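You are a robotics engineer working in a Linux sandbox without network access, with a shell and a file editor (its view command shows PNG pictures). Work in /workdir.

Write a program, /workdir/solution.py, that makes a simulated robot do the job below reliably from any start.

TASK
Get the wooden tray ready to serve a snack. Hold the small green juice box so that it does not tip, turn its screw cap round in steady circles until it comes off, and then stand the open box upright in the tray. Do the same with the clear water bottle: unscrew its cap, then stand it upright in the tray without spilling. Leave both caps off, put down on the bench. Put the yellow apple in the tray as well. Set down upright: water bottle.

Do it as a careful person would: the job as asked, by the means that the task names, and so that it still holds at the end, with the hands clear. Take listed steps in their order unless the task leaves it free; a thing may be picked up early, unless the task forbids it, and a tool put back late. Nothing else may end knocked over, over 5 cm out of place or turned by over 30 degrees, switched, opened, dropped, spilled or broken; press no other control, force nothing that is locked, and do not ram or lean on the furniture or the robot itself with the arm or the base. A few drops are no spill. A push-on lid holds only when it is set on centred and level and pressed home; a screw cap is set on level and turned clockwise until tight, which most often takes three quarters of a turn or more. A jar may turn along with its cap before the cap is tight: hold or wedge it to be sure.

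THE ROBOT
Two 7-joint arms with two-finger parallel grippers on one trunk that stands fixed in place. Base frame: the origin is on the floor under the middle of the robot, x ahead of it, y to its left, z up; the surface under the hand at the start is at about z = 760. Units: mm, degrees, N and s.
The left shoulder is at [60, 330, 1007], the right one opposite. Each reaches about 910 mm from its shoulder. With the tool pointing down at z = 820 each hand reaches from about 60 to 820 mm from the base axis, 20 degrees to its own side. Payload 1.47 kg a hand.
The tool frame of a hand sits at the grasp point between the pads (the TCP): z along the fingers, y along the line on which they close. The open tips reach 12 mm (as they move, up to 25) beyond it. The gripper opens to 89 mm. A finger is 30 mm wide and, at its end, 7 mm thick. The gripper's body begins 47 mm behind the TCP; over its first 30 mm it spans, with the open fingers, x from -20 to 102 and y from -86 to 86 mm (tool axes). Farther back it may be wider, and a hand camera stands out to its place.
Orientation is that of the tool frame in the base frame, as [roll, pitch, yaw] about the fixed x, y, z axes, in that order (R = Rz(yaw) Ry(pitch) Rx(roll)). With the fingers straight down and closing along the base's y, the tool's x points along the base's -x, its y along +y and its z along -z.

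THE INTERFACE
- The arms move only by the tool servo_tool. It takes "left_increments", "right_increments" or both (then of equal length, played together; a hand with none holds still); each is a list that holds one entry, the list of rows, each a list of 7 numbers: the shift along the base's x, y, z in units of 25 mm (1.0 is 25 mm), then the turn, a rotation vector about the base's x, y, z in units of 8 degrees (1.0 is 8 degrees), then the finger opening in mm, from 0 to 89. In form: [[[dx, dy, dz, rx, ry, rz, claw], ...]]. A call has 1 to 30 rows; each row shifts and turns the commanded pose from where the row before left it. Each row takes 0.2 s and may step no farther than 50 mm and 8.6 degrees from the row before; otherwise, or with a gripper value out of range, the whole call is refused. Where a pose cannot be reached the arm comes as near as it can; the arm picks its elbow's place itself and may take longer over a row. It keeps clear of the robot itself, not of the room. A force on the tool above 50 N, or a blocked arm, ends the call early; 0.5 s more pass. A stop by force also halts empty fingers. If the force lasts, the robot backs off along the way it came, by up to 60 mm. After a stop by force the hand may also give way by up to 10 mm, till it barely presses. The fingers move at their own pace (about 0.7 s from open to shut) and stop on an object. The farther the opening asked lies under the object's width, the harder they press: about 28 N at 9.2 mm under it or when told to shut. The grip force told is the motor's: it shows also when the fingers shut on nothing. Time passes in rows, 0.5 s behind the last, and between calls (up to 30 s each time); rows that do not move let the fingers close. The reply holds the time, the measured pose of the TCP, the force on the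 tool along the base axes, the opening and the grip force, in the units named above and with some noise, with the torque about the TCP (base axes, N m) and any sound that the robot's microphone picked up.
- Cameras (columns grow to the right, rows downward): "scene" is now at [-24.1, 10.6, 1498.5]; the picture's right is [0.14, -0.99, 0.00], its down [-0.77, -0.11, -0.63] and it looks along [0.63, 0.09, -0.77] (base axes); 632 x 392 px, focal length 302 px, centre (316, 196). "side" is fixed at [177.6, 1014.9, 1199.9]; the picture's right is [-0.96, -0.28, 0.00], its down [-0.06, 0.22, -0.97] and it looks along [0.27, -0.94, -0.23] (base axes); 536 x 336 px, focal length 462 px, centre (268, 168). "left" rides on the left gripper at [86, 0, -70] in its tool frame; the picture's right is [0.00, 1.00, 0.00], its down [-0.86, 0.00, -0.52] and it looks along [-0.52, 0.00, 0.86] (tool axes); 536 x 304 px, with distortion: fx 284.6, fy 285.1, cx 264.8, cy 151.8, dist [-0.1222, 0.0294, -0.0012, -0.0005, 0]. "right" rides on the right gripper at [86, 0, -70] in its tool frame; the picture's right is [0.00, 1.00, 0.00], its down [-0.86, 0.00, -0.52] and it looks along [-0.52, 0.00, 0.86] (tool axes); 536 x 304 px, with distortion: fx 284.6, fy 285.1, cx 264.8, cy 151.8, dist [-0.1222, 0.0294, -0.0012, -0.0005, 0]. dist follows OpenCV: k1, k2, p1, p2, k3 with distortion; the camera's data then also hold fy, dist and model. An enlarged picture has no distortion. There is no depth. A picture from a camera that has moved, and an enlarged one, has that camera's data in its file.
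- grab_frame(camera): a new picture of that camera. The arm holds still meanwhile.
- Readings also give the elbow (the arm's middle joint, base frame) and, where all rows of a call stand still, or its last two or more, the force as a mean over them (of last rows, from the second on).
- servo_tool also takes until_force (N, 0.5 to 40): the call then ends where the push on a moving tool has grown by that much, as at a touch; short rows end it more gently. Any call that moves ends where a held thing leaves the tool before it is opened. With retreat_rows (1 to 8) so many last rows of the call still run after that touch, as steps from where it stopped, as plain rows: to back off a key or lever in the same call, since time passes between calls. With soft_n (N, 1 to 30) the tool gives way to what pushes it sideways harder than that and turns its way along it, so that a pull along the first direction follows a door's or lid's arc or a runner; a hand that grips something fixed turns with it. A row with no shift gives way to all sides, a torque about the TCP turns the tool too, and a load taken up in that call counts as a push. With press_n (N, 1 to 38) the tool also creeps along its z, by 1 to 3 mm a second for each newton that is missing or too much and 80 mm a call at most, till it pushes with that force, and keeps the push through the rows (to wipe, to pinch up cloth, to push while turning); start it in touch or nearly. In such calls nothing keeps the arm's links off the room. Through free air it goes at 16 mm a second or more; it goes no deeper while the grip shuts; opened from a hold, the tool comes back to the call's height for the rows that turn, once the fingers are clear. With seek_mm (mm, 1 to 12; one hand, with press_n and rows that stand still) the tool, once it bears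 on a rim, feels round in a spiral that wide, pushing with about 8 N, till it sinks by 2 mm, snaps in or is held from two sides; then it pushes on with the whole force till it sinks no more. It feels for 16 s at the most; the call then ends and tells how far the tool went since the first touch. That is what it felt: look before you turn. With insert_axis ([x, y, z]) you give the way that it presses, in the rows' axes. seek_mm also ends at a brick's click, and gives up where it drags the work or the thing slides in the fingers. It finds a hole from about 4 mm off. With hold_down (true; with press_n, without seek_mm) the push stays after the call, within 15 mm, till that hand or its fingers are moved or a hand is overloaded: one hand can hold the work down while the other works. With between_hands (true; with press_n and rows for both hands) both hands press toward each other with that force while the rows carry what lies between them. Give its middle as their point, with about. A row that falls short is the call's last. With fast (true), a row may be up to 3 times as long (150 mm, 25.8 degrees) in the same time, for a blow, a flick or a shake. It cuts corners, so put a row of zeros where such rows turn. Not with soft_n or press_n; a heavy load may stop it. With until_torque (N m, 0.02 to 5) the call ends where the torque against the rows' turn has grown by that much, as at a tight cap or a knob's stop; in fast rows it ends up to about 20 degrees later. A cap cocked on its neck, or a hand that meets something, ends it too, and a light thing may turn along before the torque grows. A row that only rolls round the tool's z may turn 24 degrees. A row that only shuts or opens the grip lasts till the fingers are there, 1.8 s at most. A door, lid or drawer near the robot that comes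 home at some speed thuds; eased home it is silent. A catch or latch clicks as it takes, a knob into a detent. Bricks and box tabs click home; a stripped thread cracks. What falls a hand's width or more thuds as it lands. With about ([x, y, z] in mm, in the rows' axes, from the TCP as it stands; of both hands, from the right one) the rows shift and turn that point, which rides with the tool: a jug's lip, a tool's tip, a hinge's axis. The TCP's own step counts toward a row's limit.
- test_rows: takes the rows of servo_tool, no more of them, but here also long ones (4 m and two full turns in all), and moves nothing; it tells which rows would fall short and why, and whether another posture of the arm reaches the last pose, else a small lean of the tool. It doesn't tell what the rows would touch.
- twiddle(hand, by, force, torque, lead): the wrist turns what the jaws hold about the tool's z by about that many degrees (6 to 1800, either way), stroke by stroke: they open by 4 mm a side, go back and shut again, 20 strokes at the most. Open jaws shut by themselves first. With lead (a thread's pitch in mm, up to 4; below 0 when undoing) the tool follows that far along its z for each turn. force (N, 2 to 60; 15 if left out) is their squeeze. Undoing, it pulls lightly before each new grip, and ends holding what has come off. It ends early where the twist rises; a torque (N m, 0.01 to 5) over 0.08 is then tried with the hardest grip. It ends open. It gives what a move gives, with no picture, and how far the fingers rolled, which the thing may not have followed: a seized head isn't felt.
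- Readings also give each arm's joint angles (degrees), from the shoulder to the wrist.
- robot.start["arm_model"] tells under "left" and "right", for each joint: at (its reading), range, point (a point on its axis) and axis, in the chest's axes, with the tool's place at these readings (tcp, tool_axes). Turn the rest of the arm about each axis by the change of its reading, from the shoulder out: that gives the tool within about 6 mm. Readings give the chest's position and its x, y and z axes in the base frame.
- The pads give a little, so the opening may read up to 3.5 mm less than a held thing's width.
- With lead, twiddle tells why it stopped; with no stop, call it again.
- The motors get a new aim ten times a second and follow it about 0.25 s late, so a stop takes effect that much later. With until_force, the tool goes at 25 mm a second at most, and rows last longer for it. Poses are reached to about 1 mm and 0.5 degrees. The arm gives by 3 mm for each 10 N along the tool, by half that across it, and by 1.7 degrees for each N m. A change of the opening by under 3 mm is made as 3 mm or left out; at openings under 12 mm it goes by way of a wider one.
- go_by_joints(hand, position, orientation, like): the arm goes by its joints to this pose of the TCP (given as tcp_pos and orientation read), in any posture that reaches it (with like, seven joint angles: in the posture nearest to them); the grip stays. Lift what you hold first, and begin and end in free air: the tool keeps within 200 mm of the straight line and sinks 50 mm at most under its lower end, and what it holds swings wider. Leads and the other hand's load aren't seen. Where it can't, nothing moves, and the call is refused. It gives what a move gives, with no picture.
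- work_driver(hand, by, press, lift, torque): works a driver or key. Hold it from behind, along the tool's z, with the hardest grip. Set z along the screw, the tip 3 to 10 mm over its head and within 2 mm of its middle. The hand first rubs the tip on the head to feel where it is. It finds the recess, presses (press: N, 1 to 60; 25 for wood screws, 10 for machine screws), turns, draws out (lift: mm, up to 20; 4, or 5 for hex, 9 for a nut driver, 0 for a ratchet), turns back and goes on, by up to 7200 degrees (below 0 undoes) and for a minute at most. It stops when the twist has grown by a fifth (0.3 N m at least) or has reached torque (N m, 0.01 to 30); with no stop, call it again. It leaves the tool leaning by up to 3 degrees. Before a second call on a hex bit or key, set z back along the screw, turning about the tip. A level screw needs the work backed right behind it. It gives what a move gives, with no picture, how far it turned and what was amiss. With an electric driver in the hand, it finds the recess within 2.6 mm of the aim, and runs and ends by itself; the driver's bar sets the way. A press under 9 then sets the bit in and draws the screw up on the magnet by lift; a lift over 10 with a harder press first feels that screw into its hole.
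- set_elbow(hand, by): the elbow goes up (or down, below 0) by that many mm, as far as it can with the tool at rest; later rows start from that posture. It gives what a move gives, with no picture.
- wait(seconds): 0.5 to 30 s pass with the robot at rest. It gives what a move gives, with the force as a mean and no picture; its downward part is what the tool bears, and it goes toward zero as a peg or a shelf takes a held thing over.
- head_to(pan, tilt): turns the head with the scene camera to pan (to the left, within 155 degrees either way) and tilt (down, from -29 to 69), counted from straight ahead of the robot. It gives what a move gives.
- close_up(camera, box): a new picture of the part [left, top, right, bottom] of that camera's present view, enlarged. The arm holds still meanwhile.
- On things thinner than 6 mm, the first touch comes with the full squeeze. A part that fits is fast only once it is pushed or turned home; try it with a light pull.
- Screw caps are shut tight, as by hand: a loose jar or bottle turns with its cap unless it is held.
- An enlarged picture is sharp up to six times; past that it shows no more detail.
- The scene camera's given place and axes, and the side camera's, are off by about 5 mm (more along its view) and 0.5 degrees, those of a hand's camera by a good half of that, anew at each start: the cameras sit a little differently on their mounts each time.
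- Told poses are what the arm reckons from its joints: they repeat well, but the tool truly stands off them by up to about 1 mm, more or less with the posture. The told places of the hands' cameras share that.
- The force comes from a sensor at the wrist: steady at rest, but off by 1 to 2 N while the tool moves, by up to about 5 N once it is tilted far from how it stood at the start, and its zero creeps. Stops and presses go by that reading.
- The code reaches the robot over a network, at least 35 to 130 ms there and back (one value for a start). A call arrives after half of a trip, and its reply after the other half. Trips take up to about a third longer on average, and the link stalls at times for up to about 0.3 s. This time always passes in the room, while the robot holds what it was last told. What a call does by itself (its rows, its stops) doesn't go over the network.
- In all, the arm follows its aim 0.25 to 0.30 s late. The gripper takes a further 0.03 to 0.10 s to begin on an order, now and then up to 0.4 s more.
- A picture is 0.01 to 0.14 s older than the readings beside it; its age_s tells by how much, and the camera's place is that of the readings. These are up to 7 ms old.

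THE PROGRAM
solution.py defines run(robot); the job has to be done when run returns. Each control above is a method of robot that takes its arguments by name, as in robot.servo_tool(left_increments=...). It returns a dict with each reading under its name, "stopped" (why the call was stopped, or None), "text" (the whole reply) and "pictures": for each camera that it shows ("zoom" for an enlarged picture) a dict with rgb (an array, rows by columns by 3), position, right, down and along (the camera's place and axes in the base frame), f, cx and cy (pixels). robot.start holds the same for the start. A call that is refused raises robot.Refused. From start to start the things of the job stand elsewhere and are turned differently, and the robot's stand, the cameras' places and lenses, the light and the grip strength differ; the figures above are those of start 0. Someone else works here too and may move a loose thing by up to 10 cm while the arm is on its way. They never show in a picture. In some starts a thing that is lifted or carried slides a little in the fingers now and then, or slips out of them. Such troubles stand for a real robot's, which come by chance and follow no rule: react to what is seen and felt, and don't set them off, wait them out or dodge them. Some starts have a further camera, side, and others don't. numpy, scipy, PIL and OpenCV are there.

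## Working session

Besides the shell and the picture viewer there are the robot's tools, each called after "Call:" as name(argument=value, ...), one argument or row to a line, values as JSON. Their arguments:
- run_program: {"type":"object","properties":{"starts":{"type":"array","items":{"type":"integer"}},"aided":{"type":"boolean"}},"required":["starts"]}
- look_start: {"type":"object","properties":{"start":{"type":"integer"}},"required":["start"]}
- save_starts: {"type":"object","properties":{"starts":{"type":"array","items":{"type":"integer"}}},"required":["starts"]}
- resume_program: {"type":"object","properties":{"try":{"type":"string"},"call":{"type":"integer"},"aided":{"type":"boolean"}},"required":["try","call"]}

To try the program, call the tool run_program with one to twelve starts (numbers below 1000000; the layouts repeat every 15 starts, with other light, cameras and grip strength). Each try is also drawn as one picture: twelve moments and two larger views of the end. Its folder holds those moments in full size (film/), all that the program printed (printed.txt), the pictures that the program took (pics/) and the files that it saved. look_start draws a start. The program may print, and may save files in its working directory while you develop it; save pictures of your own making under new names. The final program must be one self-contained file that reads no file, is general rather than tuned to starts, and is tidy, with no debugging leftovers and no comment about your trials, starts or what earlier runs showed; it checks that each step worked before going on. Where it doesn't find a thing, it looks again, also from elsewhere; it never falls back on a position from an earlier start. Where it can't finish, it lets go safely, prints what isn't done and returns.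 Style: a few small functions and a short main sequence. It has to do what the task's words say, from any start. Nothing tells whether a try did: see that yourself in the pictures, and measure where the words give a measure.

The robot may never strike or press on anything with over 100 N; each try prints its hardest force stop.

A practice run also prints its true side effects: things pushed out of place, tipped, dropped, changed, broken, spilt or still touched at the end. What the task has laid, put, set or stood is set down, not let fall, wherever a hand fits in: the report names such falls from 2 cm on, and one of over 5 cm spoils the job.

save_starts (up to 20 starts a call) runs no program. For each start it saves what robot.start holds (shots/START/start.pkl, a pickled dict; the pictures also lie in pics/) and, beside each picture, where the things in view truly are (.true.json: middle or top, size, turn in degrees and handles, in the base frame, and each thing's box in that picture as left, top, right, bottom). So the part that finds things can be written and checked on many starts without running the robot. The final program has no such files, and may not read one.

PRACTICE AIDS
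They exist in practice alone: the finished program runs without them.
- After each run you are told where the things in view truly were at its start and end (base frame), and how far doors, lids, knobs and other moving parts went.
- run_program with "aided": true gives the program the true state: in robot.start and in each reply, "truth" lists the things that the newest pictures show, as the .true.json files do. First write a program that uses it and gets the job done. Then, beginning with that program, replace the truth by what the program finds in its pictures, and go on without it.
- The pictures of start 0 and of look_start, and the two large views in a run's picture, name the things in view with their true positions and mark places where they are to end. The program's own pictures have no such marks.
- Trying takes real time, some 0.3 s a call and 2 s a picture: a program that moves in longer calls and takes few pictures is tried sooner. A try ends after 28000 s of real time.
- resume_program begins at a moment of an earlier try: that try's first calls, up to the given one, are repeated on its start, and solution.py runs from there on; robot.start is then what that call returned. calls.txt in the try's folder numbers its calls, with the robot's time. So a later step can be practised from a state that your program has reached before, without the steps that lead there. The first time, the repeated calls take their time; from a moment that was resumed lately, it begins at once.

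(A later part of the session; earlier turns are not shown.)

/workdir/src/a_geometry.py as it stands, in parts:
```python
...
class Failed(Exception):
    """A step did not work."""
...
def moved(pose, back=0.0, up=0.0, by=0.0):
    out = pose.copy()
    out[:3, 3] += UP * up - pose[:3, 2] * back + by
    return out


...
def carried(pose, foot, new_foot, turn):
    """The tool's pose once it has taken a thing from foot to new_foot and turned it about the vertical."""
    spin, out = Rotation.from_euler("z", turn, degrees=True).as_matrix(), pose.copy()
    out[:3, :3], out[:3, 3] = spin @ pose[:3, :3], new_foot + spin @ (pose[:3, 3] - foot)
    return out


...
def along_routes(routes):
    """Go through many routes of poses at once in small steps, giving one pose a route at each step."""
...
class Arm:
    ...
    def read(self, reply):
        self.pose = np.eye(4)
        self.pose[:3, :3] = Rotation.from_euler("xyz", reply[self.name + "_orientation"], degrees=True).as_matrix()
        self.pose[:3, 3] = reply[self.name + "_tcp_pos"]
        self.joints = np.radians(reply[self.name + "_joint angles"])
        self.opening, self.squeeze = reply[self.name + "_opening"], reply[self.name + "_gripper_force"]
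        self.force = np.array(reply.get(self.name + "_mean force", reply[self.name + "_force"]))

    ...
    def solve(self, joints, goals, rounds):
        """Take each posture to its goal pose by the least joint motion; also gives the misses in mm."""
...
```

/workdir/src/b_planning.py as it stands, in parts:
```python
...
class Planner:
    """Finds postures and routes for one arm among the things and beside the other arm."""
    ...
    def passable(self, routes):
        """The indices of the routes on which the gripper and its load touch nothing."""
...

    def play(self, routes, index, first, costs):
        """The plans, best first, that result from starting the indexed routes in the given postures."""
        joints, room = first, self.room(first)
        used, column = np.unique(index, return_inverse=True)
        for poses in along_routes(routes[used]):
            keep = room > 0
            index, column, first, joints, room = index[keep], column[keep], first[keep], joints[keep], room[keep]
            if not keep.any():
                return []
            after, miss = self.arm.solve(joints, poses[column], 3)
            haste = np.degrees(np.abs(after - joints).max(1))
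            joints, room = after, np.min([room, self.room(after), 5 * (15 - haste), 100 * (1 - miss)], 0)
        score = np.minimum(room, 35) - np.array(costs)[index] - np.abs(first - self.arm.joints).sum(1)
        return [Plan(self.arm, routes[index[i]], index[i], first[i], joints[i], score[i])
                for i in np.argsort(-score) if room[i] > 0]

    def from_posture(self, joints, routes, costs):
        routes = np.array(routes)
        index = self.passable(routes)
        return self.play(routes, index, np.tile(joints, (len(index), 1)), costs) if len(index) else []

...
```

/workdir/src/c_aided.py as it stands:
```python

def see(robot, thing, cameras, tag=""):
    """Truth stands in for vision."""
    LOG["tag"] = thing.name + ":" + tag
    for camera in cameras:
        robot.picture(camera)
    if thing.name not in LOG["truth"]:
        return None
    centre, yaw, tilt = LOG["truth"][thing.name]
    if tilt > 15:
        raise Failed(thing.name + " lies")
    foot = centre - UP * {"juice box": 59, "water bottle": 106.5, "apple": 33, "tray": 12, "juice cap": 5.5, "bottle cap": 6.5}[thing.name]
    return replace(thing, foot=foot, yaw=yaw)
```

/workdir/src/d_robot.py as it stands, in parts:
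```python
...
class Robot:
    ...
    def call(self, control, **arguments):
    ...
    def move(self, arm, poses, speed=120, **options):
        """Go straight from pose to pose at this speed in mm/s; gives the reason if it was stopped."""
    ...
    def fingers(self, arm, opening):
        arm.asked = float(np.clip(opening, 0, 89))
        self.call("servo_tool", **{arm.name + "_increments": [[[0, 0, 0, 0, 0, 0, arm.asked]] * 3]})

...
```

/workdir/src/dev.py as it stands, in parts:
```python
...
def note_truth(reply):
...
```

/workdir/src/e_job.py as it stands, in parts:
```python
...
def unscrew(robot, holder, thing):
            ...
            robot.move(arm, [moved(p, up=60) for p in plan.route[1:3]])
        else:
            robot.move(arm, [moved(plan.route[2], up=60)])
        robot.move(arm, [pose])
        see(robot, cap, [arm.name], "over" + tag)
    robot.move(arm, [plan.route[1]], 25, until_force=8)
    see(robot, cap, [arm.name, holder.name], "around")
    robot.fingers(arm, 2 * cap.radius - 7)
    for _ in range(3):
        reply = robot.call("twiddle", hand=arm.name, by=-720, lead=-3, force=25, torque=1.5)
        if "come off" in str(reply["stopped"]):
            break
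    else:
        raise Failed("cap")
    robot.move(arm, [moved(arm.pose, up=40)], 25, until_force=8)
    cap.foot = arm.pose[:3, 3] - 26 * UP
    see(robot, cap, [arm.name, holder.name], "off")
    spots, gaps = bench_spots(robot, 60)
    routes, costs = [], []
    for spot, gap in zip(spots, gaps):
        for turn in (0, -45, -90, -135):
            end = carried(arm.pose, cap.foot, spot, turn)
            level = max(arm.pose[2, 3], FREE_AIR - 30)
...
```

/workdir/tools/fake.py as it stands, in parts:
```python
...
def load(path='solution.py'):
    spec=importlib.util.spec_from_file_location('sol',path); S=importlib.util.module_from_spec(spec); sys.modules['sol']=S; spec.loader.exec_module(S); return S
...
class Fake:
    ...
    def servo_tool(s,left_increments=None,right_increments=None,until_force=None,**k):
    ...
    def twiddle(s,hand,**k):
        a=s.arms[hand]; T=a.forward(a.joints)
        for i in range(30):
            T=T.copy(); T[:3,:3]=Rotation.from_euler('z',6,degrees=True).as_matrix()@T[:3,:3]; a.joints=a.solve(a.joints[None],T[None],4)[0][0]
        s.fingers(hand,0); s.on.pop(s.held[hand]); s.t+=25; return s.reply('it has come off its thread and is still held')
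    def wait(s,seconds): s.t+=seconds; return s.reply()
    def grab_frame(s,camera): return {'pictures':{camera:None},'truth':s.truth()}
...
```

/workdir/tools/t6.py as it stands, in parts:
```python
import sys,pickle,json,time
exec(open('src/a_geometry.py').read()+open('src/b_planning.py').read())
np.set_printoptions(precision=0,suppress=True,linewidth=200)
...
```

```bash
cd /workdir && ls runs/005_start4 | head -20; ls runs/005_start4/film runs/005_start4/pics | head -40; grep -n "MOVED\|SLIP\|TRUE" runs/005_start4/printed.txt | head -60; grep -n "twiddle" runs/005_start*/printed.txt | cut -c1-400
```

```text
calls.txt
film
film.png
look_001.pkl
look_002.pkl
look_003.pkl
look_004.pkl
look_005.pkl
look_006.pkl
look_007.pkl
look_008.pkl
look_009.pkl
look_010.pkl
look_011.pkl
look_012.pkl
look_013.pkl
look_014.pkl
look_015.pkl
look_016.pkl
look_017.pkl
runs/005_start4/film:
00_0s.png
01_17s.png
02_47s.png
03_71s.png
04_95s.png
05_150s.png
06_175s.png
07_218s.png
08_283s.png
09_315s.png
10_370s.png
11_392s.png

runs/005_start4/pics:
000_left.json
000_left.png
000_right.json
000_right.png
000_scene.json
000_scene.png
000_side.json
000_side.png
005_left.json
005_left.png
006_right.json
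006_right.png
007_scene.json
007_scene.png
009_left.json
009_left.png
014_left.json
014_left.png
018_left.json
018_left.png
027_left.json
027_left.png
030_left.json
030_left.png
032_left.json
27:        TRUE juice box [351.  34. 819.] -> [350.  34. 910.] 76.0 0
28:        TRUE juice cap [350.  34. 876.] -> [350.  34. 967.] 76.0 0
30:        TRUE juice box [350.  34. 910.] -> [ 455. -120.  910.] 105.0 0
31:        TRUE juice cap [350.  34. 967.] -> [ 455. -120.  967.] 105.0 0
33:        TRUE juice box [ 454. -120.  909.] -> [ 454. -120.  832.] 105.0 0
34:        TRUE juice cap [ 454. -120.  966.] -> [ 454. -120.  889.] 105.0 0
36:        TRUE juice box [ 454. -120.  832.] -> [ 455. -120.  819.] 104.0 0
37:        TRUE juice cap [ 454. -120.  889.] -> [ 455. -120.  876.] 104.0 0
66:        TRUE juice cap [ 455. -120.  876.] -> [ 456. -120.  885.] 44.0 0
68:        TRUE juice cap [ 456. -120.  885.] -> [ 456. -121.  924.] 44.0 0
71:        TRUE juice cap [ 456. -121.  924.] -> [384. -41. 796.] -1.0 0
73:        TRUE juice cap [384. -41. 796.] -> [385. -40. 773.] -1.0 1
75:        TRUE juice cap [385. -40. 773.] -> [384. -40. 766.] -1.0 0
101:        TRUE juice box [ 455. -121.  819.] -> [ 455. -121.  910.] 104.0 0
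103:        TRUE juice box [ 455. -121.  910.] -> [623. 182. 910.] 104.0 0
105:        TRUE juice box [624. 183. 910.] -> [623. 184. 843.] 104.0 0
107:        TRUE juice box [623. 184. 843.] -> [624. 184. 831.] 104.0 0
137:        TRUE bottle cap [372. 285. 970.] -> [372. 284. 979.] -39.0 0
139:        TRUE bottle cap [372. 284. 979.] -> [ 372.  284. 1019.] -39.0 0
142:        TRUE bottle cap [ 372.  284. 1019.] -> [386. 440. 796.] -84.0 0
144:        TRUE bottle cap [386. 440. 796.] -> [385. 440. 774.] -84.0 0
146:        TRUE bottle cap [385. 440. 774.] -> [385. 440. 767.] -84.0 0
156:        TRUE water bottle [372. 284. 867.] -> [371. 284. 958.] -104.0 0
158:        TRUE water bottle [372. 284. 957.] -> [659.  59. 958.] -124.0 0
160:        TRUE water bottle [659.  58. 957.] -> [658.  57. 890.] -124.0 0
162:        TRUE water bottle [658.  57. 890.] -> [660.  57. 879.] -124.0 0
184:        TRUE apple [ 283. -222.  793.] -> [ 283. -221.  884.] -40.0 0
186:        TRUE apple [ 283. -221.  884.] -> [558. 304. 884.] 20.0 0
188:        TRUE apple [558. 304. 883.] -> [556. 304. 818.] 20.0 0
190:        TRUE apple [556. 304. 818.] -> [557. 304. 805.] 20.0 0
runs/005_start14/printed.txt:31:    91.8 twiddle right [ 307.4 -204.2  904.8] h-119 F [0.1 0.  0.1] w 26.9 27.3 [  90.  -63.  -55.  154.  -48.   79. -172.] it has come off its thread and is still held fingers rolled: -450.0 strokes: 3
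runs/005_start4/printed.txt:65:    123.9 twiddle left [ 456.8 -120.1  905.2] h134 F [-0.1 -0.1 -0.5] w 27.2 27.4 [ 89.  41. -56.  87.  35.  70. 162.] it has come off its thread and is still held fingers rolled: -300.0 strokes: 2
runs/005_start4/printed.txt:136:    282.6 twiddle left [372.7 284.  999.5] h-170 F [ 0.1  0.3 -0.3] w 31.3 27.7 [-51. -49.  44. 138.  32.  82. 167.] it has come off its thread and is still held fingers rolled: -430.0 strokes: 3
runs/005_start5/printed.txt:74:    141.1 twiddle right [453.6 -81.6 906.2] h-155 F [-0.7  0.  -0.2] w 27.2 27.4 [  -6.    4.   38.  124.   -3.   53. -170.] it has come off its thread and is still held fingers rolled: -310.0 strokes: 2
```

View /workdir/runs/005_start4/film.png

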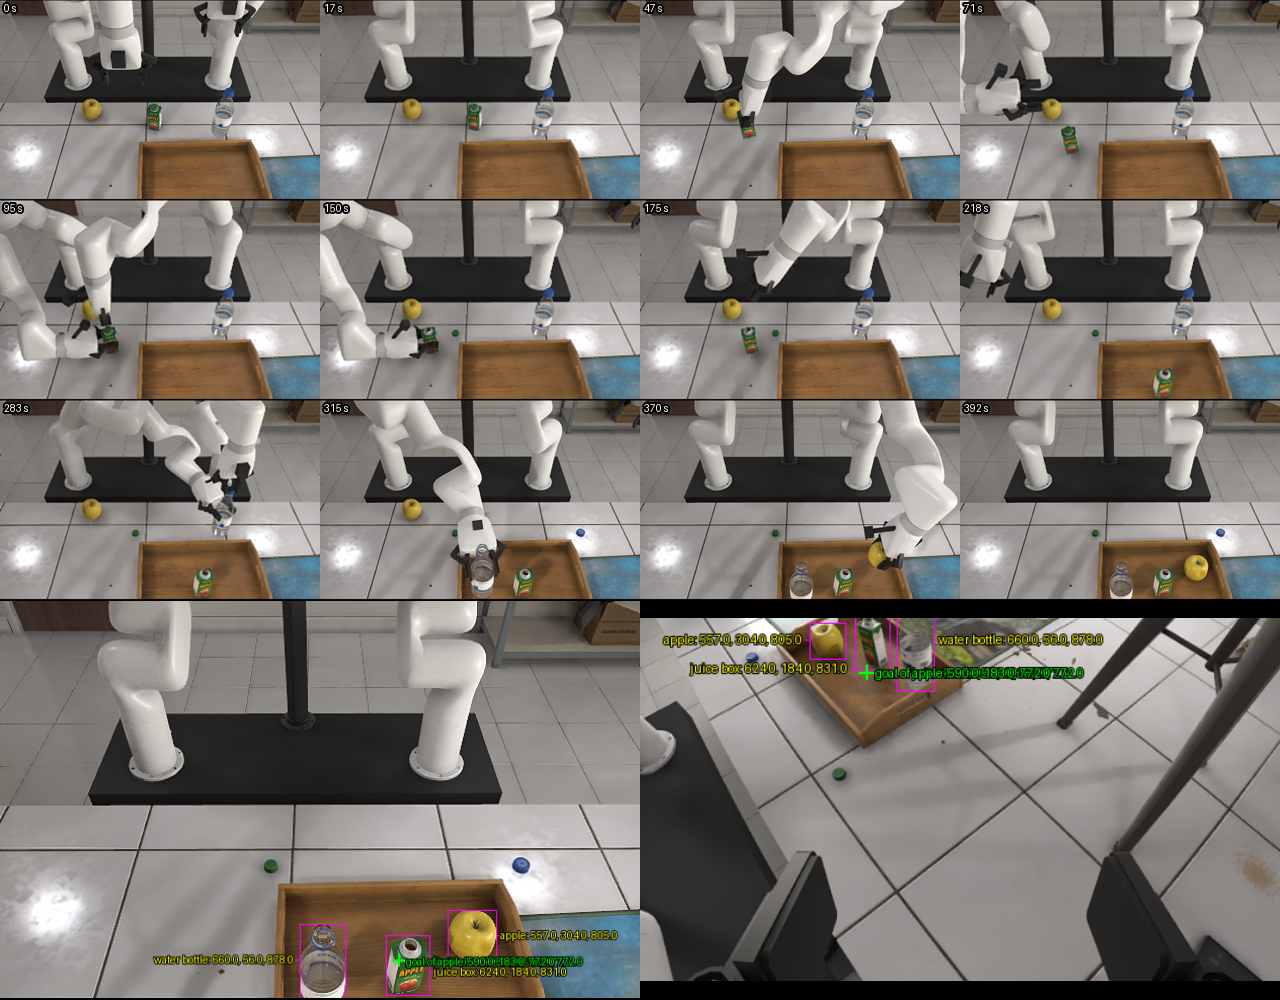

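```bash
cd /workdir && python3 - <<'E'
import pickle,glob
for f in sorted(glob.glob('runs/005_start4/look_*.pkl')):
    d=pickle.load(open(f,'rb')); print(f[-7:-4],d['camera'],d['tag'],end=' | ')
E
echo; sed -n 50,80p runs/005_start4/printed.txt | cut -c1-220
```

```text
001 left tray:parked | 002 right tray:parked | 003 scene tray:parked | 004 left tray:above | 005 left juice box:above | 006 left juice box:above | 007 left juice box:entry | 008 left juice box:over | 009 left juice box:near | 010 left juice box:close | 011 left juice box:grip | 012 left juice box:gripped | 013 left juice box:lifted | 014 right juice box:lifted | 015 scene juice box:lifted | 016 left juice box:overplace | 017 right juice box:overplace | 018 scene juice box:overplace | 019 left juice box:down | 020 left juice box:released | 021 left juice box:risen | 022 right juice box:above | 023 right juice box:entry | 024 right juice box:over | 025 right juice box:near | 026 right juice box:close | 027 right juice box:grip | 028 right juice box:gripped | 029 right juice cap:held | 030 left juice cap:overb | 031 left juice cap:overa | 032 left juice cap:around | 033 right juice cap:around | 034 left juice cap:off | 035 right juice cap:off | 036 left juice cap:capover | 037 left juice cap:capdown | 038 left tray:check | 039 right tray:check | 040 scene tray:check | 041 right juice box:above | 042 left tray:check | 043 right tray:check | 044 scene tray:check | 045 left juice box:entry | 046 left juice box:over | 047 left juice box:near | 048 left juice box:close | 049 left juice box:grip | 050 left juice box:gripped | 051 left tray:check | 052 right tray:check | 053 scene tray:check | 054 left juice box:lifted | 055 right juice box:lifted | 056 scene juice box:lifted | 057 left juice box:overplace | 058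 right juice box:overplace | 059 scene juice box:overplace | 060 left juice box:down | 061 left juice box:released | 062 left juice box:risen | 063 left water bottle:above | 064 right water bottle:entry | 065 right water bottle:over | 066 right water bottle:near | 067 right water bottle:close | 068 right water bottle:grip | 069 right water bottle:gripped | 070 right bottle cap:held | 071 left bottle cap:overb | 072 left bottle cap:overa | 073 left bottle cap:around | 074 right bottle cap:around | 075 left bottle cap:off | 076 right bottle cap:off | 077 left bottle cap:capover | 078 left bottle cap:capdown | 079 left tray:check | 080 right tray:check | 081 scene tray:check | 082 right water bottle:lifted | 083 left water bottle:lifted | 084 scene water bottle:lifted | 085 right water bottle:overplace | 086 left water bottle:overplace | 087 scene water bottle:overplace | 088 right water bottle:down | 089 right water bottle:released | 090 right water bottle:risen | 091 right apple:above | 092 left tray:check | 093 right tray:check | 094 scene tray:check | 095 left apple:entry | 096 left apple:over | 097 left apple:near | 098 left apple:close | 099 left apple:grip | 100 left apple:gripped | 101 left tray:check | 102 right tray:check | 103 scene tray:check | 104 left apple:lifted | 105 right apple:lifted | 106 scene apple:lifted | 107 left apple:overplace | 108 right apple:overplace | 109 scene apple:overplace | 110 left apple:down | 111 left apple:released | 112 left apple:risen | 113 left tray:final | 
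    76.7 servo_tool right [ 470.1 -182.5  916.4] h104 F [-2.  -6.5 -2. ] w 72.1 0.0 [ -34.   28.   25.  119.   58.   90. -144.] 
    79.0 servo_tool right [ 471.  -182.4  827.5] h104 F [-1.9 -6.3 -2. ] w 72.1 0.0 [ -32.   41.   23.  116.   54.   83. -151.] 
    80.3 servo_tool right [ 462.4 -149.   822. ] h104 F [-1.6 -6.  -2.3] w 72.1 0.1 [ -30.   41.   25.  119.   58.   79. -152.] 
    81.5 servo_tool right [ 455.2 -119.6  817.9] h104 F [-1.8 -6.3 -2.1] w 72.1 0.0 [ -28.   41.   26.  121.   60.   76. -153.] 
    83.2 servo_tool right [ 455.2 -119.6  818. ] h104 F [-1.8 -6.1 -2. ] w 36.4 8.5 [ -28.   41.   26.  121.   60.   76. -153.] 
    86.2 go_by_joints left [ 510.3  246.4 1186.3] h-101 F [0.8 0.3 0.2] w 72.1 0.0 [  26.   -8.  -25.   94.   21.   87. -103.] 
    88.5 go_by_joints left [ 455.8 -120.1 1054.7] h-166 F [0.4 0.  0. ] w 72.1 0.1 [  59.   27.  -15.   68.    6.   86. -121.] 
cap plan 20 [ 85.  38. -48.  89.  30.  67.  45.]
    90.1 servo_tool left [ 455.9 -120.1 1054.7] h-166 F [ 0.2 -0.1 -0.1] w 46.8 0.1 [  59.   27.  -15.   68.    6.   86. -121.] 
    95.3 servo_tool left [ 456.2 -119.8  957.4] h-76 F [0.1 0.  0. ] w 46.8 0.1 [ 70.  28. -29.  84.  14.  71. -36.] 
    99.7 servo_tool left [ 456.6 -119.5  956.9] h14 F [ 0.1 -0.2 -0.2] w 46.8 0.0 [ 80.  32. -43.  83.  22.  73.  50.] 
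    104.2 servo_tool left [ 456.2 -119.5  957. ] h-76 F [-0.1  0.  -0.2] w 46.8 0.0 [ 69.  28. -26.  84.  12.  71. -35.] 
    108.4 servo_tool left [ 455.9 -119.6  957.4] h-166 F [0.4 0.2 0.1] w 46.8 0.2 [  59.   26.  -13.   84.    6.   70. -122.] 
    111.7 servo_tool left [ 456.  -119.5  896.3] h-166 F [0.2 0.2 0.1] w 46.8 0.1 [  60.   29.  -14.   90.    7.   62. -122.] 
    113.8 servo_tool left [ 456.  -119.6  896.6] h-166 F [ 0.3 -0.1  0.2] w 27.2 27.4 [  60.   29.  -14.   90.    7.   62. -122.] 
    123.9 twiddle left [ 456.8 -120.1  905.2] h134 F [-0.1 -0.1 -0.5] w 27.2 27.4 [ 89.  41. -56.  87.  35.  70. 162.] it has come off its thread and is still held fingers rolled: -300.0 strokes: 2
        TRUE juice cap [ 455. -120.  876.] -> [ 456. -120.  885.] 44.0 0
    126.3 servo_tool left [ 456.7 -120.4  944.7] h134 F [ 0.3 -0.2 -0.2] w 27.2 27.4 [ 89.  39. -56.  84.  33.  75. 164.] 
        TRUE juice cap [ 456. -120.  885.] -> [ 456. -121.  924.] 44.0 0
cap to [385. -40. 786.] 11
    132.6 servo_tool left [384.4 -41.1 816.4] h89 F [ 0.2  0.2 -0.6] w 27.2 27.3 [ 96.  25. -49. 121.  27.  45. 119.] 
        TRUE juice cap [ 456. -121.  924.] -> [384. -41. 796.] -1.0 0
    134.4 servo_tool left [385.7 -40.1 793.7] h89 F [0.1 0.  0.2] w 27.2 27.3 [ 93.  28. -46. 121.  30.  43. 116.] 
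        TRUE juice cap [384. -41. 796.] -> [385. -40. 773.] -1.0 1
    136.6 servo_tool left [384.3 -40.1 786. ] h89 F [-0.1 -0.2  0.3] w 27.2 27.0 [ 94.  29. -47. 122.  32.  42. 115.] stopped in row 8 (left hand): the force on the tool changed by as much as was asked; the commanded pos
        TRUE juice cap [385. -40. 773.] -> [384. -40. 766.] -1.0 0
    138.0 servo_tool left [384.3 -40.1 786. ] h89 F [ 0.1 -0.  -0. ] w 47.3 0.0 [ 94.  29. -47. 122.  32.  42. 115.] 
    140.2 servo_tool left [384.6 -39.7 875.1] h89 F [-0.1 -0.1 -0.2] w 47.3 0.0 [102.  18. -56. 119.  19.  52. 124.] 
    142.5 servo_tool left [ 384.3  -39.6 1055.4] h89 F [ 0.2  0.  -0.1] w 47.3 0.0 [108.   5. -62. 100.   4.  78. 135.] 
    144.9 go_by_joints left [ 456.6  132.7 1114.7] h47 F [ 0.5  0.2 -0.1] w 47.3 0.0 [ 80. -20. -53. 108.   4.  78.  71.] 
    146.9 go_by_joints left [ 441.6  313.  1177.7] h-7 F [0.4 0.3 0.4] w 47.3 0.0 [ 58. -47. -50. 115.   1.  77.  10.] 
```

```bash
cd /workdir && grep -n -B3 -A2 twiddle runs/005_start5/calls.txt | cut -c1-250; cp solution.py view/solution_aided_v1.py
cat > solution.py <<'E'
import numpy as np
def show(tag, r):
    print(tag, r["t"], r["right_tcp_pos"], r["right_orientation"], "F", r["right_force"], r["left_force"], "w", r["right_opening"], r["right_gripper_force"], r["right_joint angles"], r["stopped"], {k: v for k, v in r.items() if k in ("fingers rolled", "strokes")})
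def run(robot):
    show("start", robot.start)
    for i in range(4):
        r = robot.twiddle(hand="right", by=-180, lead=-3, force=25, torque=1.5)
        show("tw", r); print(r["text"][-400:])
        if "come off" in str(r["stopped"]): break
        r = robot.servo_tool(right_increments=[[[0,0,0,0,0,0,45]]*2+[[0,0,0,0,0,-2.5,45]]*9])
        show("back", r)
    r = robot.servo_tool(right_increments=[[[0,0,0.2,0,0,0,20]]*5])
    show("up", r)
    robot.grab_frame(camera="left")
E
```

```text
88-88 129.3 s grab_frame
89-89 129.5 s grab_frame
90-90 131.1 s servo_tool
91:91 141.1 s twiddle
92-92 143.5 s servo_tool
93-93 143.7 s grab_frame
```

Call:
resume_program(
  try="005_start5",
  call=90,
  aided=true,
)

```text
start 5: the program ran to its end; ended at 155 s after 5 calls; force stops 0; side effects: juice is still touched; juice/cap is still touched; picture: runs/006_start5/film.png
truly, at the start (base frame, mm): juice box middle [299.0, -16.0, 819.0], turned -105.0 degrees; tray top [739.0, 199.0, 772.0], turned -179.0 degrees; water bottle middle [369.0, 117.0, 866.0], turned -178.0 degrees; apple middle [408.0, -235.0, 793.0], turned -178.0 degrees; lid middle [369.0, 117.0, 970.0], turned -178.0 degrees; lid middle [299.0, -16.0, 876.0], turned -105.0 degrees
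truly, at the end (base frame, mm): juice box middle [455.0, -80.0, 819.0], turned -104.0 degrees; tray top [739.0, 199.0, 772.0], turned -179.0 degrees; water bottle middle [369.0, 117.0, 866.0], turned -178.0 degrees; apple middle [408.0, -235.0, 793.0], turned -178.0 degrees; lid middle [454.0, -80.0, 910.0], turned -106.0 degrees; lid middle [369.0, 117.0, 970.0], turned -178.0 degrees; wooden tray middle [739.0, 199.0, 794.0], turned -179.0 degrees
truly, parts that move: scalloped lunch box right lid flap turns from 0 (shut) to 90 (open) degrees: 89.3 at the start, 89.3 to 89.3 on the way, 89.3 at the end; scalloped lunch box front skirt turns from 0 (shut) to 90 (open) degrees: 89.3 at the start, 89.3 to 89.3 on the way, 89.3 at the end; scalloped lunch box right skirt turns from 0 (shut) to 90 (open) degrees: 89.3 at the start, 89.3 to 89.3 on the way, 89.3 at the end; sixth folded box blank right back flap turns from 0 (shut) to 90 (open) degrees: -0.3 at the start, -0.3 to -0.3 on the way, -0.3 at the end; fourth folded box blank left back flap turns from 0 (shut) to 90 (open) degrees: 0.5 at the start, 0.5 to 0.5 on the way, 0.5 at the end; seventh folded box blank right back flap turns from 0 (shut) to 90 (open) degrees: -0.1 at the start, -0.1 to -0.1 on the way, -0.1 at the end; scalloped lunch box front wall turns from 0 (shut) to 90 (open) degrees: 89.3 at the start, 89.3 to 89.3 on the way, 89.3 at the end
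start 131.1 [455.2, -81.1, 897.7] [-179.8, 0.1, -105.0] F [-0.7, -0.2, -0.2] [0.1, 0.8, 0.2] w 27.2 16.8 [4.8, 4.6, 27.9, 124.2, -2.9, 51.6, 139.4] None {}
tw 142.0 [453.2, -80.4, 899.6] [-180.0, 0.0, 74.8] F [-0.8, -0.1, 0.0] [-0.1, 0.5, 0.2] w 40.8 0.2 [-0.8, 4.6, 33.8, 124.1, -3.2, 52.1, -39.9] None {'fingers rolled': -180.0, 'strokes': 2}
.0, 0.0, 74.8]
right_force: [-0.8, -0.1, 0.0]
right_mean force: [-0.64, 0.13, -0.15]
right_torque: [0.01, -0.12, -0.01]
right_opening: 40.8
right_gripper_force: 0.2
right_joint angles: [-0.8, 4.6, 33.8, 124.1, -3.2, 52.1, -39.9]
right_elbow: [126.8, -302.0, 1295.9]
chest position: [-0.0, -0.1, 1007.1]
chest axes: [[1.0, 0.0, 0.0], [0.0, 1.0, 0.0], [0.0, 0.0, 1.0]]
fingers rolled: -180.0
strokes: 2
back 144.8 [453.3, -80.7, 899.3] [-180.0, -0.1, -105.4] F [-0.5, -0.3, -0.3] [0.0, 0.6, 0.3] w 44.8 0.1 [8.7, 4.2, 24.0, 124.1, -2.3, 52.1, 139.5] None {}
tw 153.6 [453.1, -80.3, 905.7] [-180.0, 0.2, 74.6] F [-0.5, -0.1, -0.1] [-0.4, 0.5, 0.2] w 26.8 27.5 [3.2, 3.9, 29.7, 123.5, -2.5, 53.3, -40.2] it has come off its thread and is still held {'fingers rolled': -180.0, 'strokes': 2}
right_force: [-0.5, -0.1, -0.1]
right_torque: [0.0, -0.07, -0.01]
right_opening: 26.8
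right_gripper_force: 27.5
right_joint angles: [3.2, 3.9, 29.7, 123.5, -2.5, 53.3, -40.2]
right_elbow: [123.8, -299.9, 1296.1]
chest position: [-0.0, -0.1, 1007.1]
chest axes: [[1.0, 0.0, 0.0], [0.0, 1.0, 0.0], [0.0, 0.0, 1.0]]
fingers rolled: -180.0
strokes: 2
stopped: it has come off its thread and is still held
up 155.2 [453.1, -80.5, 931.2] [-180.0, 0.1, 74.6] F [-1.0, -0.1, 0.0] [-0.3, 0.7, 0.2] w 27.2 17.5 [3.1, 1.7, 29.6, 121.3, -1.1, 57.4, -41.3] None {}
```

```bash
cd /workdir && python3 - <<'E'
import re
p='src/e_job.py'; s=open(p).read()
old=s[s.index("    for _ in range(3):\n        reply = robot.call(\"twiddle\""):s.index("    robot.move(arm, [moved(arm.pose, up=40)], 25, until_force=8)")]
new='''    for _ in range(8):
        reply = robot.call("twiddle", hand=arm.name, by=-180, lead=-3, force=25, torque=1.5)
        if "come off" in str(reply["stopped"]):
            break
        robot.fingers(arm, 2 * cap.radius + 16)
        robot.move(arm, [carried(arm.pose, arm.pose[:3, 3], arm.pose[:3, 3], turn) for turn in (-90, -180)])
    else:
        raise Failed("cap")
'''
s=s.replace(old,new); open(p,'w').write(s)
p='src/b_planning.py'; s=open(p).read()
s=s.replace('''    def play(self, routes, index, first, costs):
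        """The plans, best first, that result from starting the indexed routes in the given postures."""
        joints, room = first, self.room(first)
''','''    def play(self, routes, index, first, costs, slack=0.0):
        """The plans, best first, that result from starting the indexed routes in the given postures."""
        joints, room = first, self.room(first) + slack
''').replace("np.min([room, self.room(after), 5 *","np.min([room, self.room(after) + slack, 5 *")
s=s.replace('''        return self.play(routes, index, np.tile(joints, (len(index), 1)), costs) if len(index) else []''','''        slack = max(0.0, 4 - self.room(joints[None])[0])
        return self.play(routes, index, np.tile(joints, (len(index), 1)), costs, slack) if len(index) else []''')
open(p,'w').write(s)
p='tools/fake.py'; s=open(p).read()
s=s.replace("s.fingers(hand,0); s.on.pop(s.held[hand]); s.t+=25; return","s.fingers(hand,0); s.t+=10; s.tw=getattr(s,'tw',0)+1\n        if s.tw%2: s.fingers(hand,46); return s.reply()\n        s.on.pop(s.held[hand]); return")
open(p,'w').write(s)
E
cat > build.sh <<'E'
cd /workdir; cat src/a_geometry.py src/b_planning.py src/dev.py src/c_aided.py src/d_robot.py src/e_job.py > solution.py
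E
sh build.sh; export OMP_NUM_THREADS=1 OPENBLAS_NUM_THREADS=1; time python3 tools/fake.py 0 1 2 3 4 5 6 7 8 9 10 11 12 13 14
```

```text
0 cpu 36 t 369 calls 156 short 0 ok ['juice box right 93 pitch 90.0', 'juice box left 36 pitch 8.0', 'juice box left 48 pitch 50.0', 'water bottle right 42 pitch 8.0', 'apple left 14 pitch 50.0']
1 cpu 36 t 396 calls 173 short 0 ok ['juice box right 71 pitch 50.0', 'juice box left 32 pitch 8.0', 'juice box left 40 pitch 70.0', 'water bottle right 44 pitch 8.0', 'water bottle left 14 pitch 8.0', 'apple left -10 pitch 50.0']
2 cpu 16 t 267 calls 112 short 0 ['FAILED no place for the cap'] ['juice box left 96 pitch 90.0', 'juice box right 36 pitch 8.0', 'juice box left 47 pitch 90.0', 'water bottle right 44 pitch 8.0']
3 cpu 36 t 361 calls 153 short 0 ok ['juice box left 94 pitch 90.0', 'juice box left 35 pitch 8.0', 'juice box left 47 pitch 50.0', 'water bottle right 42 pitch 8.0', 'apple right 22 pitch 70.0']
4 cpu 25 t 363 calls 156 short 0 ok ['juice box left 87 pitch 70.0', 'juice box right 37 pitch 8.0', 'juice box left 55 pitch 90.0', 'water bottle right 39 pitch 8.0', 'apple left 37 pitch 70.0']
5 cpu 26 t 363 calls 156 short 0 ok ['juice box left 87 pitch 90.0', 'juice box left 31 pitch 8.0', 'juice box left 54 pitch 70.0', 'water bottle right 43 pitch 8.0', 'apple right 25 pitch 50.0']
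6 cpu 34 t 328 calls 134 short 0 ok ['juice box left 22 pitch 8.0', 'juice box left 47 pitch 50.0', 'water bottle left 43 pitch 8.0', 'apple left 41 pitch 70.0']
7 cpu 34 t 391 calls 173 short 0 ok ['juice box left 91 pitch 90.0', 'juice box right 31 pitch 8.0', 'juice box left 50 pitch 70.0', 'water bottle left 44 pitch 8.0', 'water bottle right 17 pitch 8.0', 'apple right 26 pitch 50.0']
8 cpu 11 t 162 calls 71 short 0 ['FAILED no hand can move the juice box'] ['juice box right 92 pitch 70.0', 'juice box left 35 pitch 8.0']
9 cpu 35 t 365 calls 157 short 0 ok ['juice box right 90 pitch 50.0', 'juice box right 37 pitch 8.0', 'juice box left 43 pitch 50.0', 'water bottle right 44 pitch 8.0', 'apple left 22 pitch 50.0']
10 cpu 7 t 135 calls 58 short 0 ['FAILED no place for the cap'] ['juice box right 88 pitch 70.0', 'juice box left 22 pitch 8.0']
11 cpu 28 t 373 calls 159 short 0 ok ['juice box right 77 pitch 70.0', 'juice box left 29 pitch 8.0', 'juice box right 37 pitch 50.0', 'water bottle right 41 pitch 8.0', 'apple right 27 pitch 90.0']
12 cpu 31 t 281 calls 113 short 0 ['FAILED no hand can move the apple'] ['juice box right 28 pitch 8.0', 'juice box left 22 pitch 70.0', 'water bottle right 44 pitch 8.0']
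13 cpu 15 t 252 calls 99 short 0 ['FAILED no place for the cap'] ['juice box right 28 pitch 8.0', 'juice box left 49 pitch 50.0', 'water bottle right 41 pitch 8.0']
14 cpu 27 t 336 calls 138 short 0 ok ['juice box left 35 pitch 8.0', 'juice box left 46 pitch 50.0', 'water bottle right 44 pitch 8.0', 'apple left 8 pitch 50.0']
real	3m29.625s
user	6m12.120s
sys	0m21.506s
```

```bash
cd /workdir && for n in 2 10 13; do echo == $n; tail -n 9 view/fake_$n.txt | cut -c1-200; done; for n in 8 12; do echo == $n; tail -n 6 view/fake_$n.txt | cut -c1-200; done; python3 - <<'E'
import json
for s in range(15):
    T={x['name']:x for x in json.load(open(f'shots/{s}/pics/000_scene.true.json'))['things']}
    print(s,[(n[:5],[round(v) for v in T[n].get('centre',T[n].get('top'))[:2]],round(T[n]['yaw'])) for n in('juice box','water bottle','apple','tray')])
import pickle,numpy as np
st=pickle.load(open('shots/0/start.pkl','rb')); print(st['arm_model']['left']['range'])
E
```

```text
== 2
    235.3 servo_tool left [407.  341.  988.5] h-165 F [0 0 0] w 31 21.0 [  37.  -30.  -33.  137.  -17.   70. -152.] 
    245.3 twiddle left [407.  341.  988.5] h15 F [0 0 0] w 46 0 [  3. -25.  -4. 137.  -2.  67.  15.] 
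    246.5 servo_tool left [407.  341.  988.5] h15 F [0 0 0] w 48.0 0 [  3. -25.  -4. 137.  -2.  67.  15.] 
    253.1 servo_tool left [407.  341.  988.5] h-135 F [0 0 0] w 48.0 0 [  30.  -28.  -28.  137.  -14.   69. -125.] 
    254.9 servo_tool left [407.  341.  988.5] h-165 F [0 0 0] w 48.0 0 [  36.  -30.  -33.  137.  -17.   70. -152.] 
    264.9 twiddle left [407.  341.  988.5] h15 F [0 0 0] w 31 28 [  2. -25.  -4. 137.  -2.  67.  15.] it has come off its thread and is still held
    267.3 servo_tool left [ 407.   341.  1028.5] h15 F [0 0 0] w 31 28 [  2. -26.  -3. 131.  -2.  74.  15.] 
        TRUE bottle cap [407. 341. 969.] -> [ 407.  341. 1009.] -17.00000000000001 0
FAILED no place for the cap
== 10
    102.9 servo_tool right [385. -80. 896.] h-75 F [0 0 0] w 26 21.0 [  6.  -7.  31. 136.   5.  50. 109.] 
    112.9 twiddle right [385. -80. 896.] h105 F [0 0 0] w 46 0 [ 18.  -6.  20. 136.   3.  50. -70.] 
    114.1 servo_tool right [385. -80. 896.] h105 F [0 0 0] w 43.0 0 [ 18.  -6.  20. 136.   3.  50. -70.] 
    120.7 servo_tool right [385. -80. 896.] h-45 F [0 0 0] w 43.0 0 [  8.  -7.  29. 136.   4.  50.  79.] 
    122.5 servo_tool right [385. -80. 896.] h-75 F [0 0 0] w 43.0 0 [  6.  -7.  31. 136.   5.  50. 109.] 
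    132.5 twiddle right [385. -80. 896.] h105 F [0 0 0] w 26 28 [ 18.  -6.  20. 136.   3.  50. -70.] it has come off its thread and is still held
    134.9 servo_tool right [385. -80. 936.] h105 F [0 0 0] w 26 28 [ 18. -10.  19. 132.   4.  57. -70.] 
        TRUE juice cap [385.  -80.  875.5] -> [385.  -80.  915.5] 15.000000000000025 0
FAILED no place for the cap
== 13
    219.8 servo_tool left [405.  425.  988.5] h-165 F [0 0 0] w 31 21.0 [  59.  -50.  -56.  132.  -40.   83. -145.] 
    229.8 twiddle left [405.  425.  988.5] h15 F [0 0 0] w 46 0 [ 21. -27. -31. 135. -15.  69.  13.] 
    231.0 servo_tool left [405.  425.  988.5] h15 F [0 0 0] w 48.0 0 [ 21. -27. -31. 135. -15.  69.  13.] 
    237.6 servo_tool left [405.  425.  988.5] h-135 F [0 0 0] w 48.0 0 [  52.  -43.  -54.  133.  -34.   78. -119.] 
    239.4 servo_tool left [405.  425.  988.5] h-165 F [0 0 0] w 48.0 0 [  58.  -49.  -56.  133.  -39.   82. -145.] 
    249.4 twiddle left [405.  425.  988.5] h15 F [0 0 0] w 31 28 [ 20. -27. -31. 135. -14.  69.  12.] it has come off its thread and is still held
    251.8 servo_tool left [ 405.   425.  1028.5] h15 F [0 0 0] w 31 28 [ 21. -28. -29. 129. -14.  76.  12.] 
        TRUE bottle cap [405. 425. 969.] -> [ 405.  425. 1009.] 14.000000000000007 0
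FAILED no place for the cap
== 8
    156.2 go_by_joints left [ 340.  460. 1230.] h-50 F [0 0 0] w 72.0 0 [ -46.  -29.  -15.  118.   51.  107. -100.] 
    158.2 go_by_joints right [ 391.  -401.7 1150.8] h22 F [0 0 0] w 47.0 0 [ 47. -73. -39. 134. -30.  72.  -1.] 
    160.2 go_by_joints right [ 417.4 -357.2 1075.7] h-4 F [0 0 0] w 47.0 0 [ 48. -62. -34. 146. -48.  66.  38.] 
    162.2 go_by_joints right [ 340. -460. 1230.] h50 F [0 0 0] w 47.0 0 [ 55. -92. -40. 122. -24.  82. -30.] 
plan_pick 3.21098256111145 []
FAILED no hand can move the juice box
== 12
    275.5 go_by_joints right [ 386.2  -91.8 1561.6] h71 F [0 0 0] w 88.0 0 [ 41. -32. -15. 101.  91.  49. -99.] 
    277.5 go_by_joints right [ 340. -460. 1230.] h50 F [0 0 0] w 88.0 0 [-28. -32. -27. 119.  46. 100. -95.] 
    279.5 go_by_joints right [ 401.3 -249.6 1075.7] h13 F [0 0 0] w 88.0 0 [-27. -58.  27. 148.  38.  60. -31.] 
    281.5 go_by_joints right [ 340. -460. 1230.] h50 F [0 0 0] w 88.0 0 [-10. -39. -36. 120.  38.  92. -88.] 
plan_pick 9.911182880401611 []
FAILED no hand can move the apple
0 [('juice', [305, -120], -59), ('water', [276, 391], -90), ('apple', [359, -306], -148), ('tray', [824, 182], 6)]
1 [('juice', [386, -97], -70), ('water', [347, -2], 26), ('apple', [467, -295], -91), ('tray', [746, -2], 139)]
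2 [('juice', [371, 193], 82), ('water', [407, 341], -17), ('apple', [314, -154], -158), ('tray', [736, 176], -176)]
3 [('juice', [342, 2], -110), ('water', [444, 341], -30), ('apple', [404, -343], 109), ('tray', [810, 49], 163)]
4 [('juice', [351, 34], 76), ('water', [372, 284], -110), ('apple', [283, -222], -40), ('tray', [590, 183], 91)]
5 [('juice', [299, -16], -105), ('water', [369, 117], -178), ('apple', [408, -235], -178), ('tray', [739, 199], -179)]
6 [('juice', [308, 205], -130), ('water', [426, 49], 135), ('apple', [433, -104], 10), ('tray', [795, 75], 52)]
7 [('juice', [510, 246], 147), ('water', [379, 30], -78), ('apple', [403, -239], -131), ('tray', [799, 176], 4)]
8 [('juice', [480, -209], 90), ('water', [419, 342], -103), ('apple', [362, -123], -167), ('tray', [855, -9], 69)]
9 [('juice', [302, -17], 138), ('water', [420, 304], 149), ('apple', [359, -195], -167), ('tray', [818, 49], 115)]
10 [('juice', [378, -42], -18), ('water', [477, 97], 2), ('apple', [450, -316], 86), ('tray', [779, 118], -53)]
11 [('juice', [440, -86], -25), ('water', [369, 111], -3), ('apple', [394, -178], -126), ('tray', [671, 153], 0)]
12 [('juice', [307, 88], 91), ('water', [446, 218], 177), ('apple', [438, -241], -169), ('tray', [807, 160], -94)]
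13 [('juice', [396, -150], 18), ('water', [405, 425], 14), ('apple', [451, -306], -93), ('tray', [807, 141], 11)]
14 [('juice', [306, -203], -29), ('water', [428, 234], 122), ('apple', [338, -365], 42), ('tray', [811, 49], 35)]
[[-175.0, 175.0], [-116.0, 118.0], [-175.0, 175.0], [-3.0, 181.0], [-175.0, 175.0], [-95.0, 178.0], [-175.0, 175.0]]
```

```bash
cd /workdir && cat > tools/dbg.py <<'E'
import sys,io,contextlib; sys.path.insert(0,'tools')
import numpy as np, fake
S=fake.load(); S.keep=lambda r,c,reply:S.note_truth(reply)
orig=S.Planner.from_posture
def fp(self,joints,routes,costs):
    r=orig(self,joints,routes,costs)
    if not r and self.opening==48:
        routes=np.array(routes); idx=self.passable(routes)
        print('routes',len(routes),'passable',len(idx),'room0',self.room(joints[None]),file=sys.stderr)
        j=np.tile(joints,(len(idx),1))
        for k,poses in enumerate(S.along_routes(routes[idx])):
            a,miss=self.arm.solve(j,poses,3); h=np.degrees(np.abs(a-j).max(1)); j=a
            print(k,'room',self.room(j).max().round(),(self.room(j)>0).sum(),'haste',h.min().round(),(h<15).sum(),'miss',(miss<1).sum(),file=sys.stderr)
    return r
S.Planner.from_posture=fp
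with contextlib.redirect_stdout(io.StringIO()): S.run(fake.Fake(S,int(sys.argv[1])))
E
export OMP_NUM_THREADS=1 OPENBLAS_NUM_THREADS=1; python3 tools/dbg.py 10 2>&1 | head -70
```

```text
routes 140 passable 115 room0 [-9.3]
0 room -14.0 0 haste 4.0 115 miss 115
1 room -16.0 0 haste 4.0 115 miss 115
2 room -17.0 0 haste 4.0 115 miss 115
3 room -11.0 0 haste 4.0 115 miss 115
4 room 5.0 15 haste 1.0 115 miss 115
5 room 22.0 29 haste 1.0 115 miss 115
6 room 41.0 31 haste 1.0 115 miss 115
7 room 60.0 31 haste 1.0 115 miss 115
8 room 80.0 31 haste 1.0 115 miss 115
9 room 96.0 31 haste 1.0 115 miss 115
10 room 95.0 31 haste 1.0 115 miss 115
11 room 94.0 31 haste 1.0 115 miss 115
12 room 93.0 31 haste 1.0 115 miss 115
13 room 93.0 31 haste 1.0 115 miss 115
14 room 93.0 31 haste 1.0 115 miss 115
15 room 93.0 31 haste 1.0 115 miss 115
16 room 97.0 31 haste 1.0 115 miss 115
17 room 101.0 31 haste 1.0 107 miss 111
18 room 106.0 31 haste 1.0 97 miss 99
19 room 107.0 31 haste 1.0 88 miss 87
20 room 108.0 31 haste 1.0 88 miss 83
21 room 108.0 31 haste 1.0 77 miss 75
22 room 110.0 32 haste 1.0 65 miss 69
23 room 114.0 33 haste 1.0 61 miss 63
24 room 113.0 33 haste 1.0 55 miss 59
25 room 107.0 33 haste 1.0 51 miss 51
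26 room 102.0 33 haste 1.0 51 miss 47
27 room 102.0 33 haste 4.0 51 miss 51
28 room 97.0 33 haste 4.0 59 miss 51
29 room 85.0 34 haste 3.0 59 miss 59
30 room 72.0 31 haste 3.0 63 miss 59
31 room 69.0 31 haste 2.0 63 miss 63
32 room 61.0 31 haste 3.0 63 miss 59
33 room 49.0 31 haste 3.0 63 miss 59
34 room 40.0 31 haste 3.0 67 miss 59
35 room 39.0 31 haste 3.0 71 miss 59
36 room 37.0 31 haste 2.0 71 miss 59
```

```bash
cd /workdir && grep -v "go_by\|servo" view/fake_12.txt | cut -c1-220 | tail -22; echo; grep -v "go_by\|servo" view/fake_8.txt | cut -c1-220 | tail -12; python3 - <<'E'
import pickle,numpy as np
np.set_printoptions(precision=1,suppress=True)
st=pickle.load(open('shots/0/start.pkl','rb')); m=st['arm_model']['left']; print(np.array(m['point']),np.array(m['axis']),m['tcp'])
E
```

```text
        TRUE juice cap [307.   88.  915.5] -> [455.   40.  795.5] 91.00000000000003 0
        TRUE juice cap [455.   40.  795.5] -> [455.   40.  765.5] 91.00000000000004 0
plan_pick 11.176354169845581 [('left', 22), ('right', 22), ('left', 20), ('left', 9), ('left', 0), ('right', -7)]
take juice box left 22 pitch 70.0
carry juice box 0 [807. 160. 864.] [11. 51.  7. 34. -7. 75.  6.]
        TRUE juice box [307.  88. 819.] -> [307.  88. 910.] 91.00000000000006 0
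        TRUE juice box [307.  88. 910.] -> [807. 160. 910.] -9.000000000262771 0
        TRUE juice box [807. 160. 910.] -> [807.  160.  829.5] -9.000000000000014 0
plan_hold 1.23097562789917 [('right', 44), ('right', 44), ('right', 44), ('right', 44), ('right', 39)]
take water bottle right 44 pitch 8.0
cap plan 27 [ 40. -15. -22. 128.  -6.  66.  51.]
    218.2 twiddle left [446.  218.  988.5] h30 F [0 0 0] w 46 0 [ 39. -15. -21. 128.  -6.  66.  51.] 
    237.8 twiddle left [446.  218.  988.5] h30 F [0 0 0] w 31 28 [ 39. -15. -21. 128.  -6.  66.  51.] it has come off its thread and is still held
        TRUE bottle cap [446. 218. 969.] -> [ 446.  218. 1009.] 177.00000000000003 0
cap to [385. 360. 786.] 34
        TRUE bottle cap [ 446.  218. 1009.] -> [446.  218.  766.5] 177.00000000000003 0
carry water bottle -28 [737.2 122.4 884. ] [  52.   30.  -23.   89.  154.   23. -146.]
        TRUE water bottle [446. 218. 866.] -> [446.  218.  957.5] 176.9999999999999 0
        TRUE water bottle [446.  218.  957.5] -> [737.2 122.4 957.5] 97.00000000001495 0
        TRUE water bottle [737.2 122.4 957.5] -> [737.2 122.4 877. ] 96.99999999999999 0
plan_pick 9.911182880401611 []
FAILED no hand can move the apple

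        TRUE juice cap [ 455.  -360.   895.5] -> [ 455.  -360.   875.5] 74.99999999999996 0
plan_hold 0.32398509979248047 [('left', 35), ('left', 31)]
take juice box left 35 pitch 8.0
cap plan 21 [  53.  -15.  -56.  138.  -16.   52. -156.]
    107.5 twiddle right [ 455. -360.  896.] h165 F [0 0 0] w 46 0 [  53.  -15.  -55.  138.  -16.   52. -157.] 
    127.5 twiddle right [ 455. -360.  896.] h165 F [0 0 0] w 26 28 [  52.  -15.  -55.  138.  -16.   51. -157.] it has come off its thread and is still held
        TRUE juice cap [ 455.  -360.   875.5] -> [ 455.  -360.   915.5] 74.9999999999999 0
cap to [ 385. -240.  786.] 12
        TRUE juice cap [ 455.  -360.   915.5] -> [ 385.  -240.   795.5] 74.99999999997179 0
        TRUE juice cap [ 385.  -240.   795.5] -> [ 385.  -240.   765.5] 74.99999999998934 0
plan_pick 3.21098256111145 []
FAILED no hand can move the juice box
[[ 60.  330.    0. ]
 [ 60.  330.    0. ]
 [-28.8 488.8 229.7]
 [  7.6 465.7 259.7]
 [271.4 262.1 370.4]
 [271.4 262.1 370.4]
 [328.8 212.4 273.3]] [[ 0.   0.  -1. ]
 [ 0.9  0.5  0. ]
 [ 0.3 -0.5 -0.8]
 [ 0.7  0.7 -0.2]
 [-0.8  0.7 -0.1]
 [ 0.7  0.8  0. ]
 [ 0.  -0.   1. ]] [328.8, 212.4, 123.5]
```

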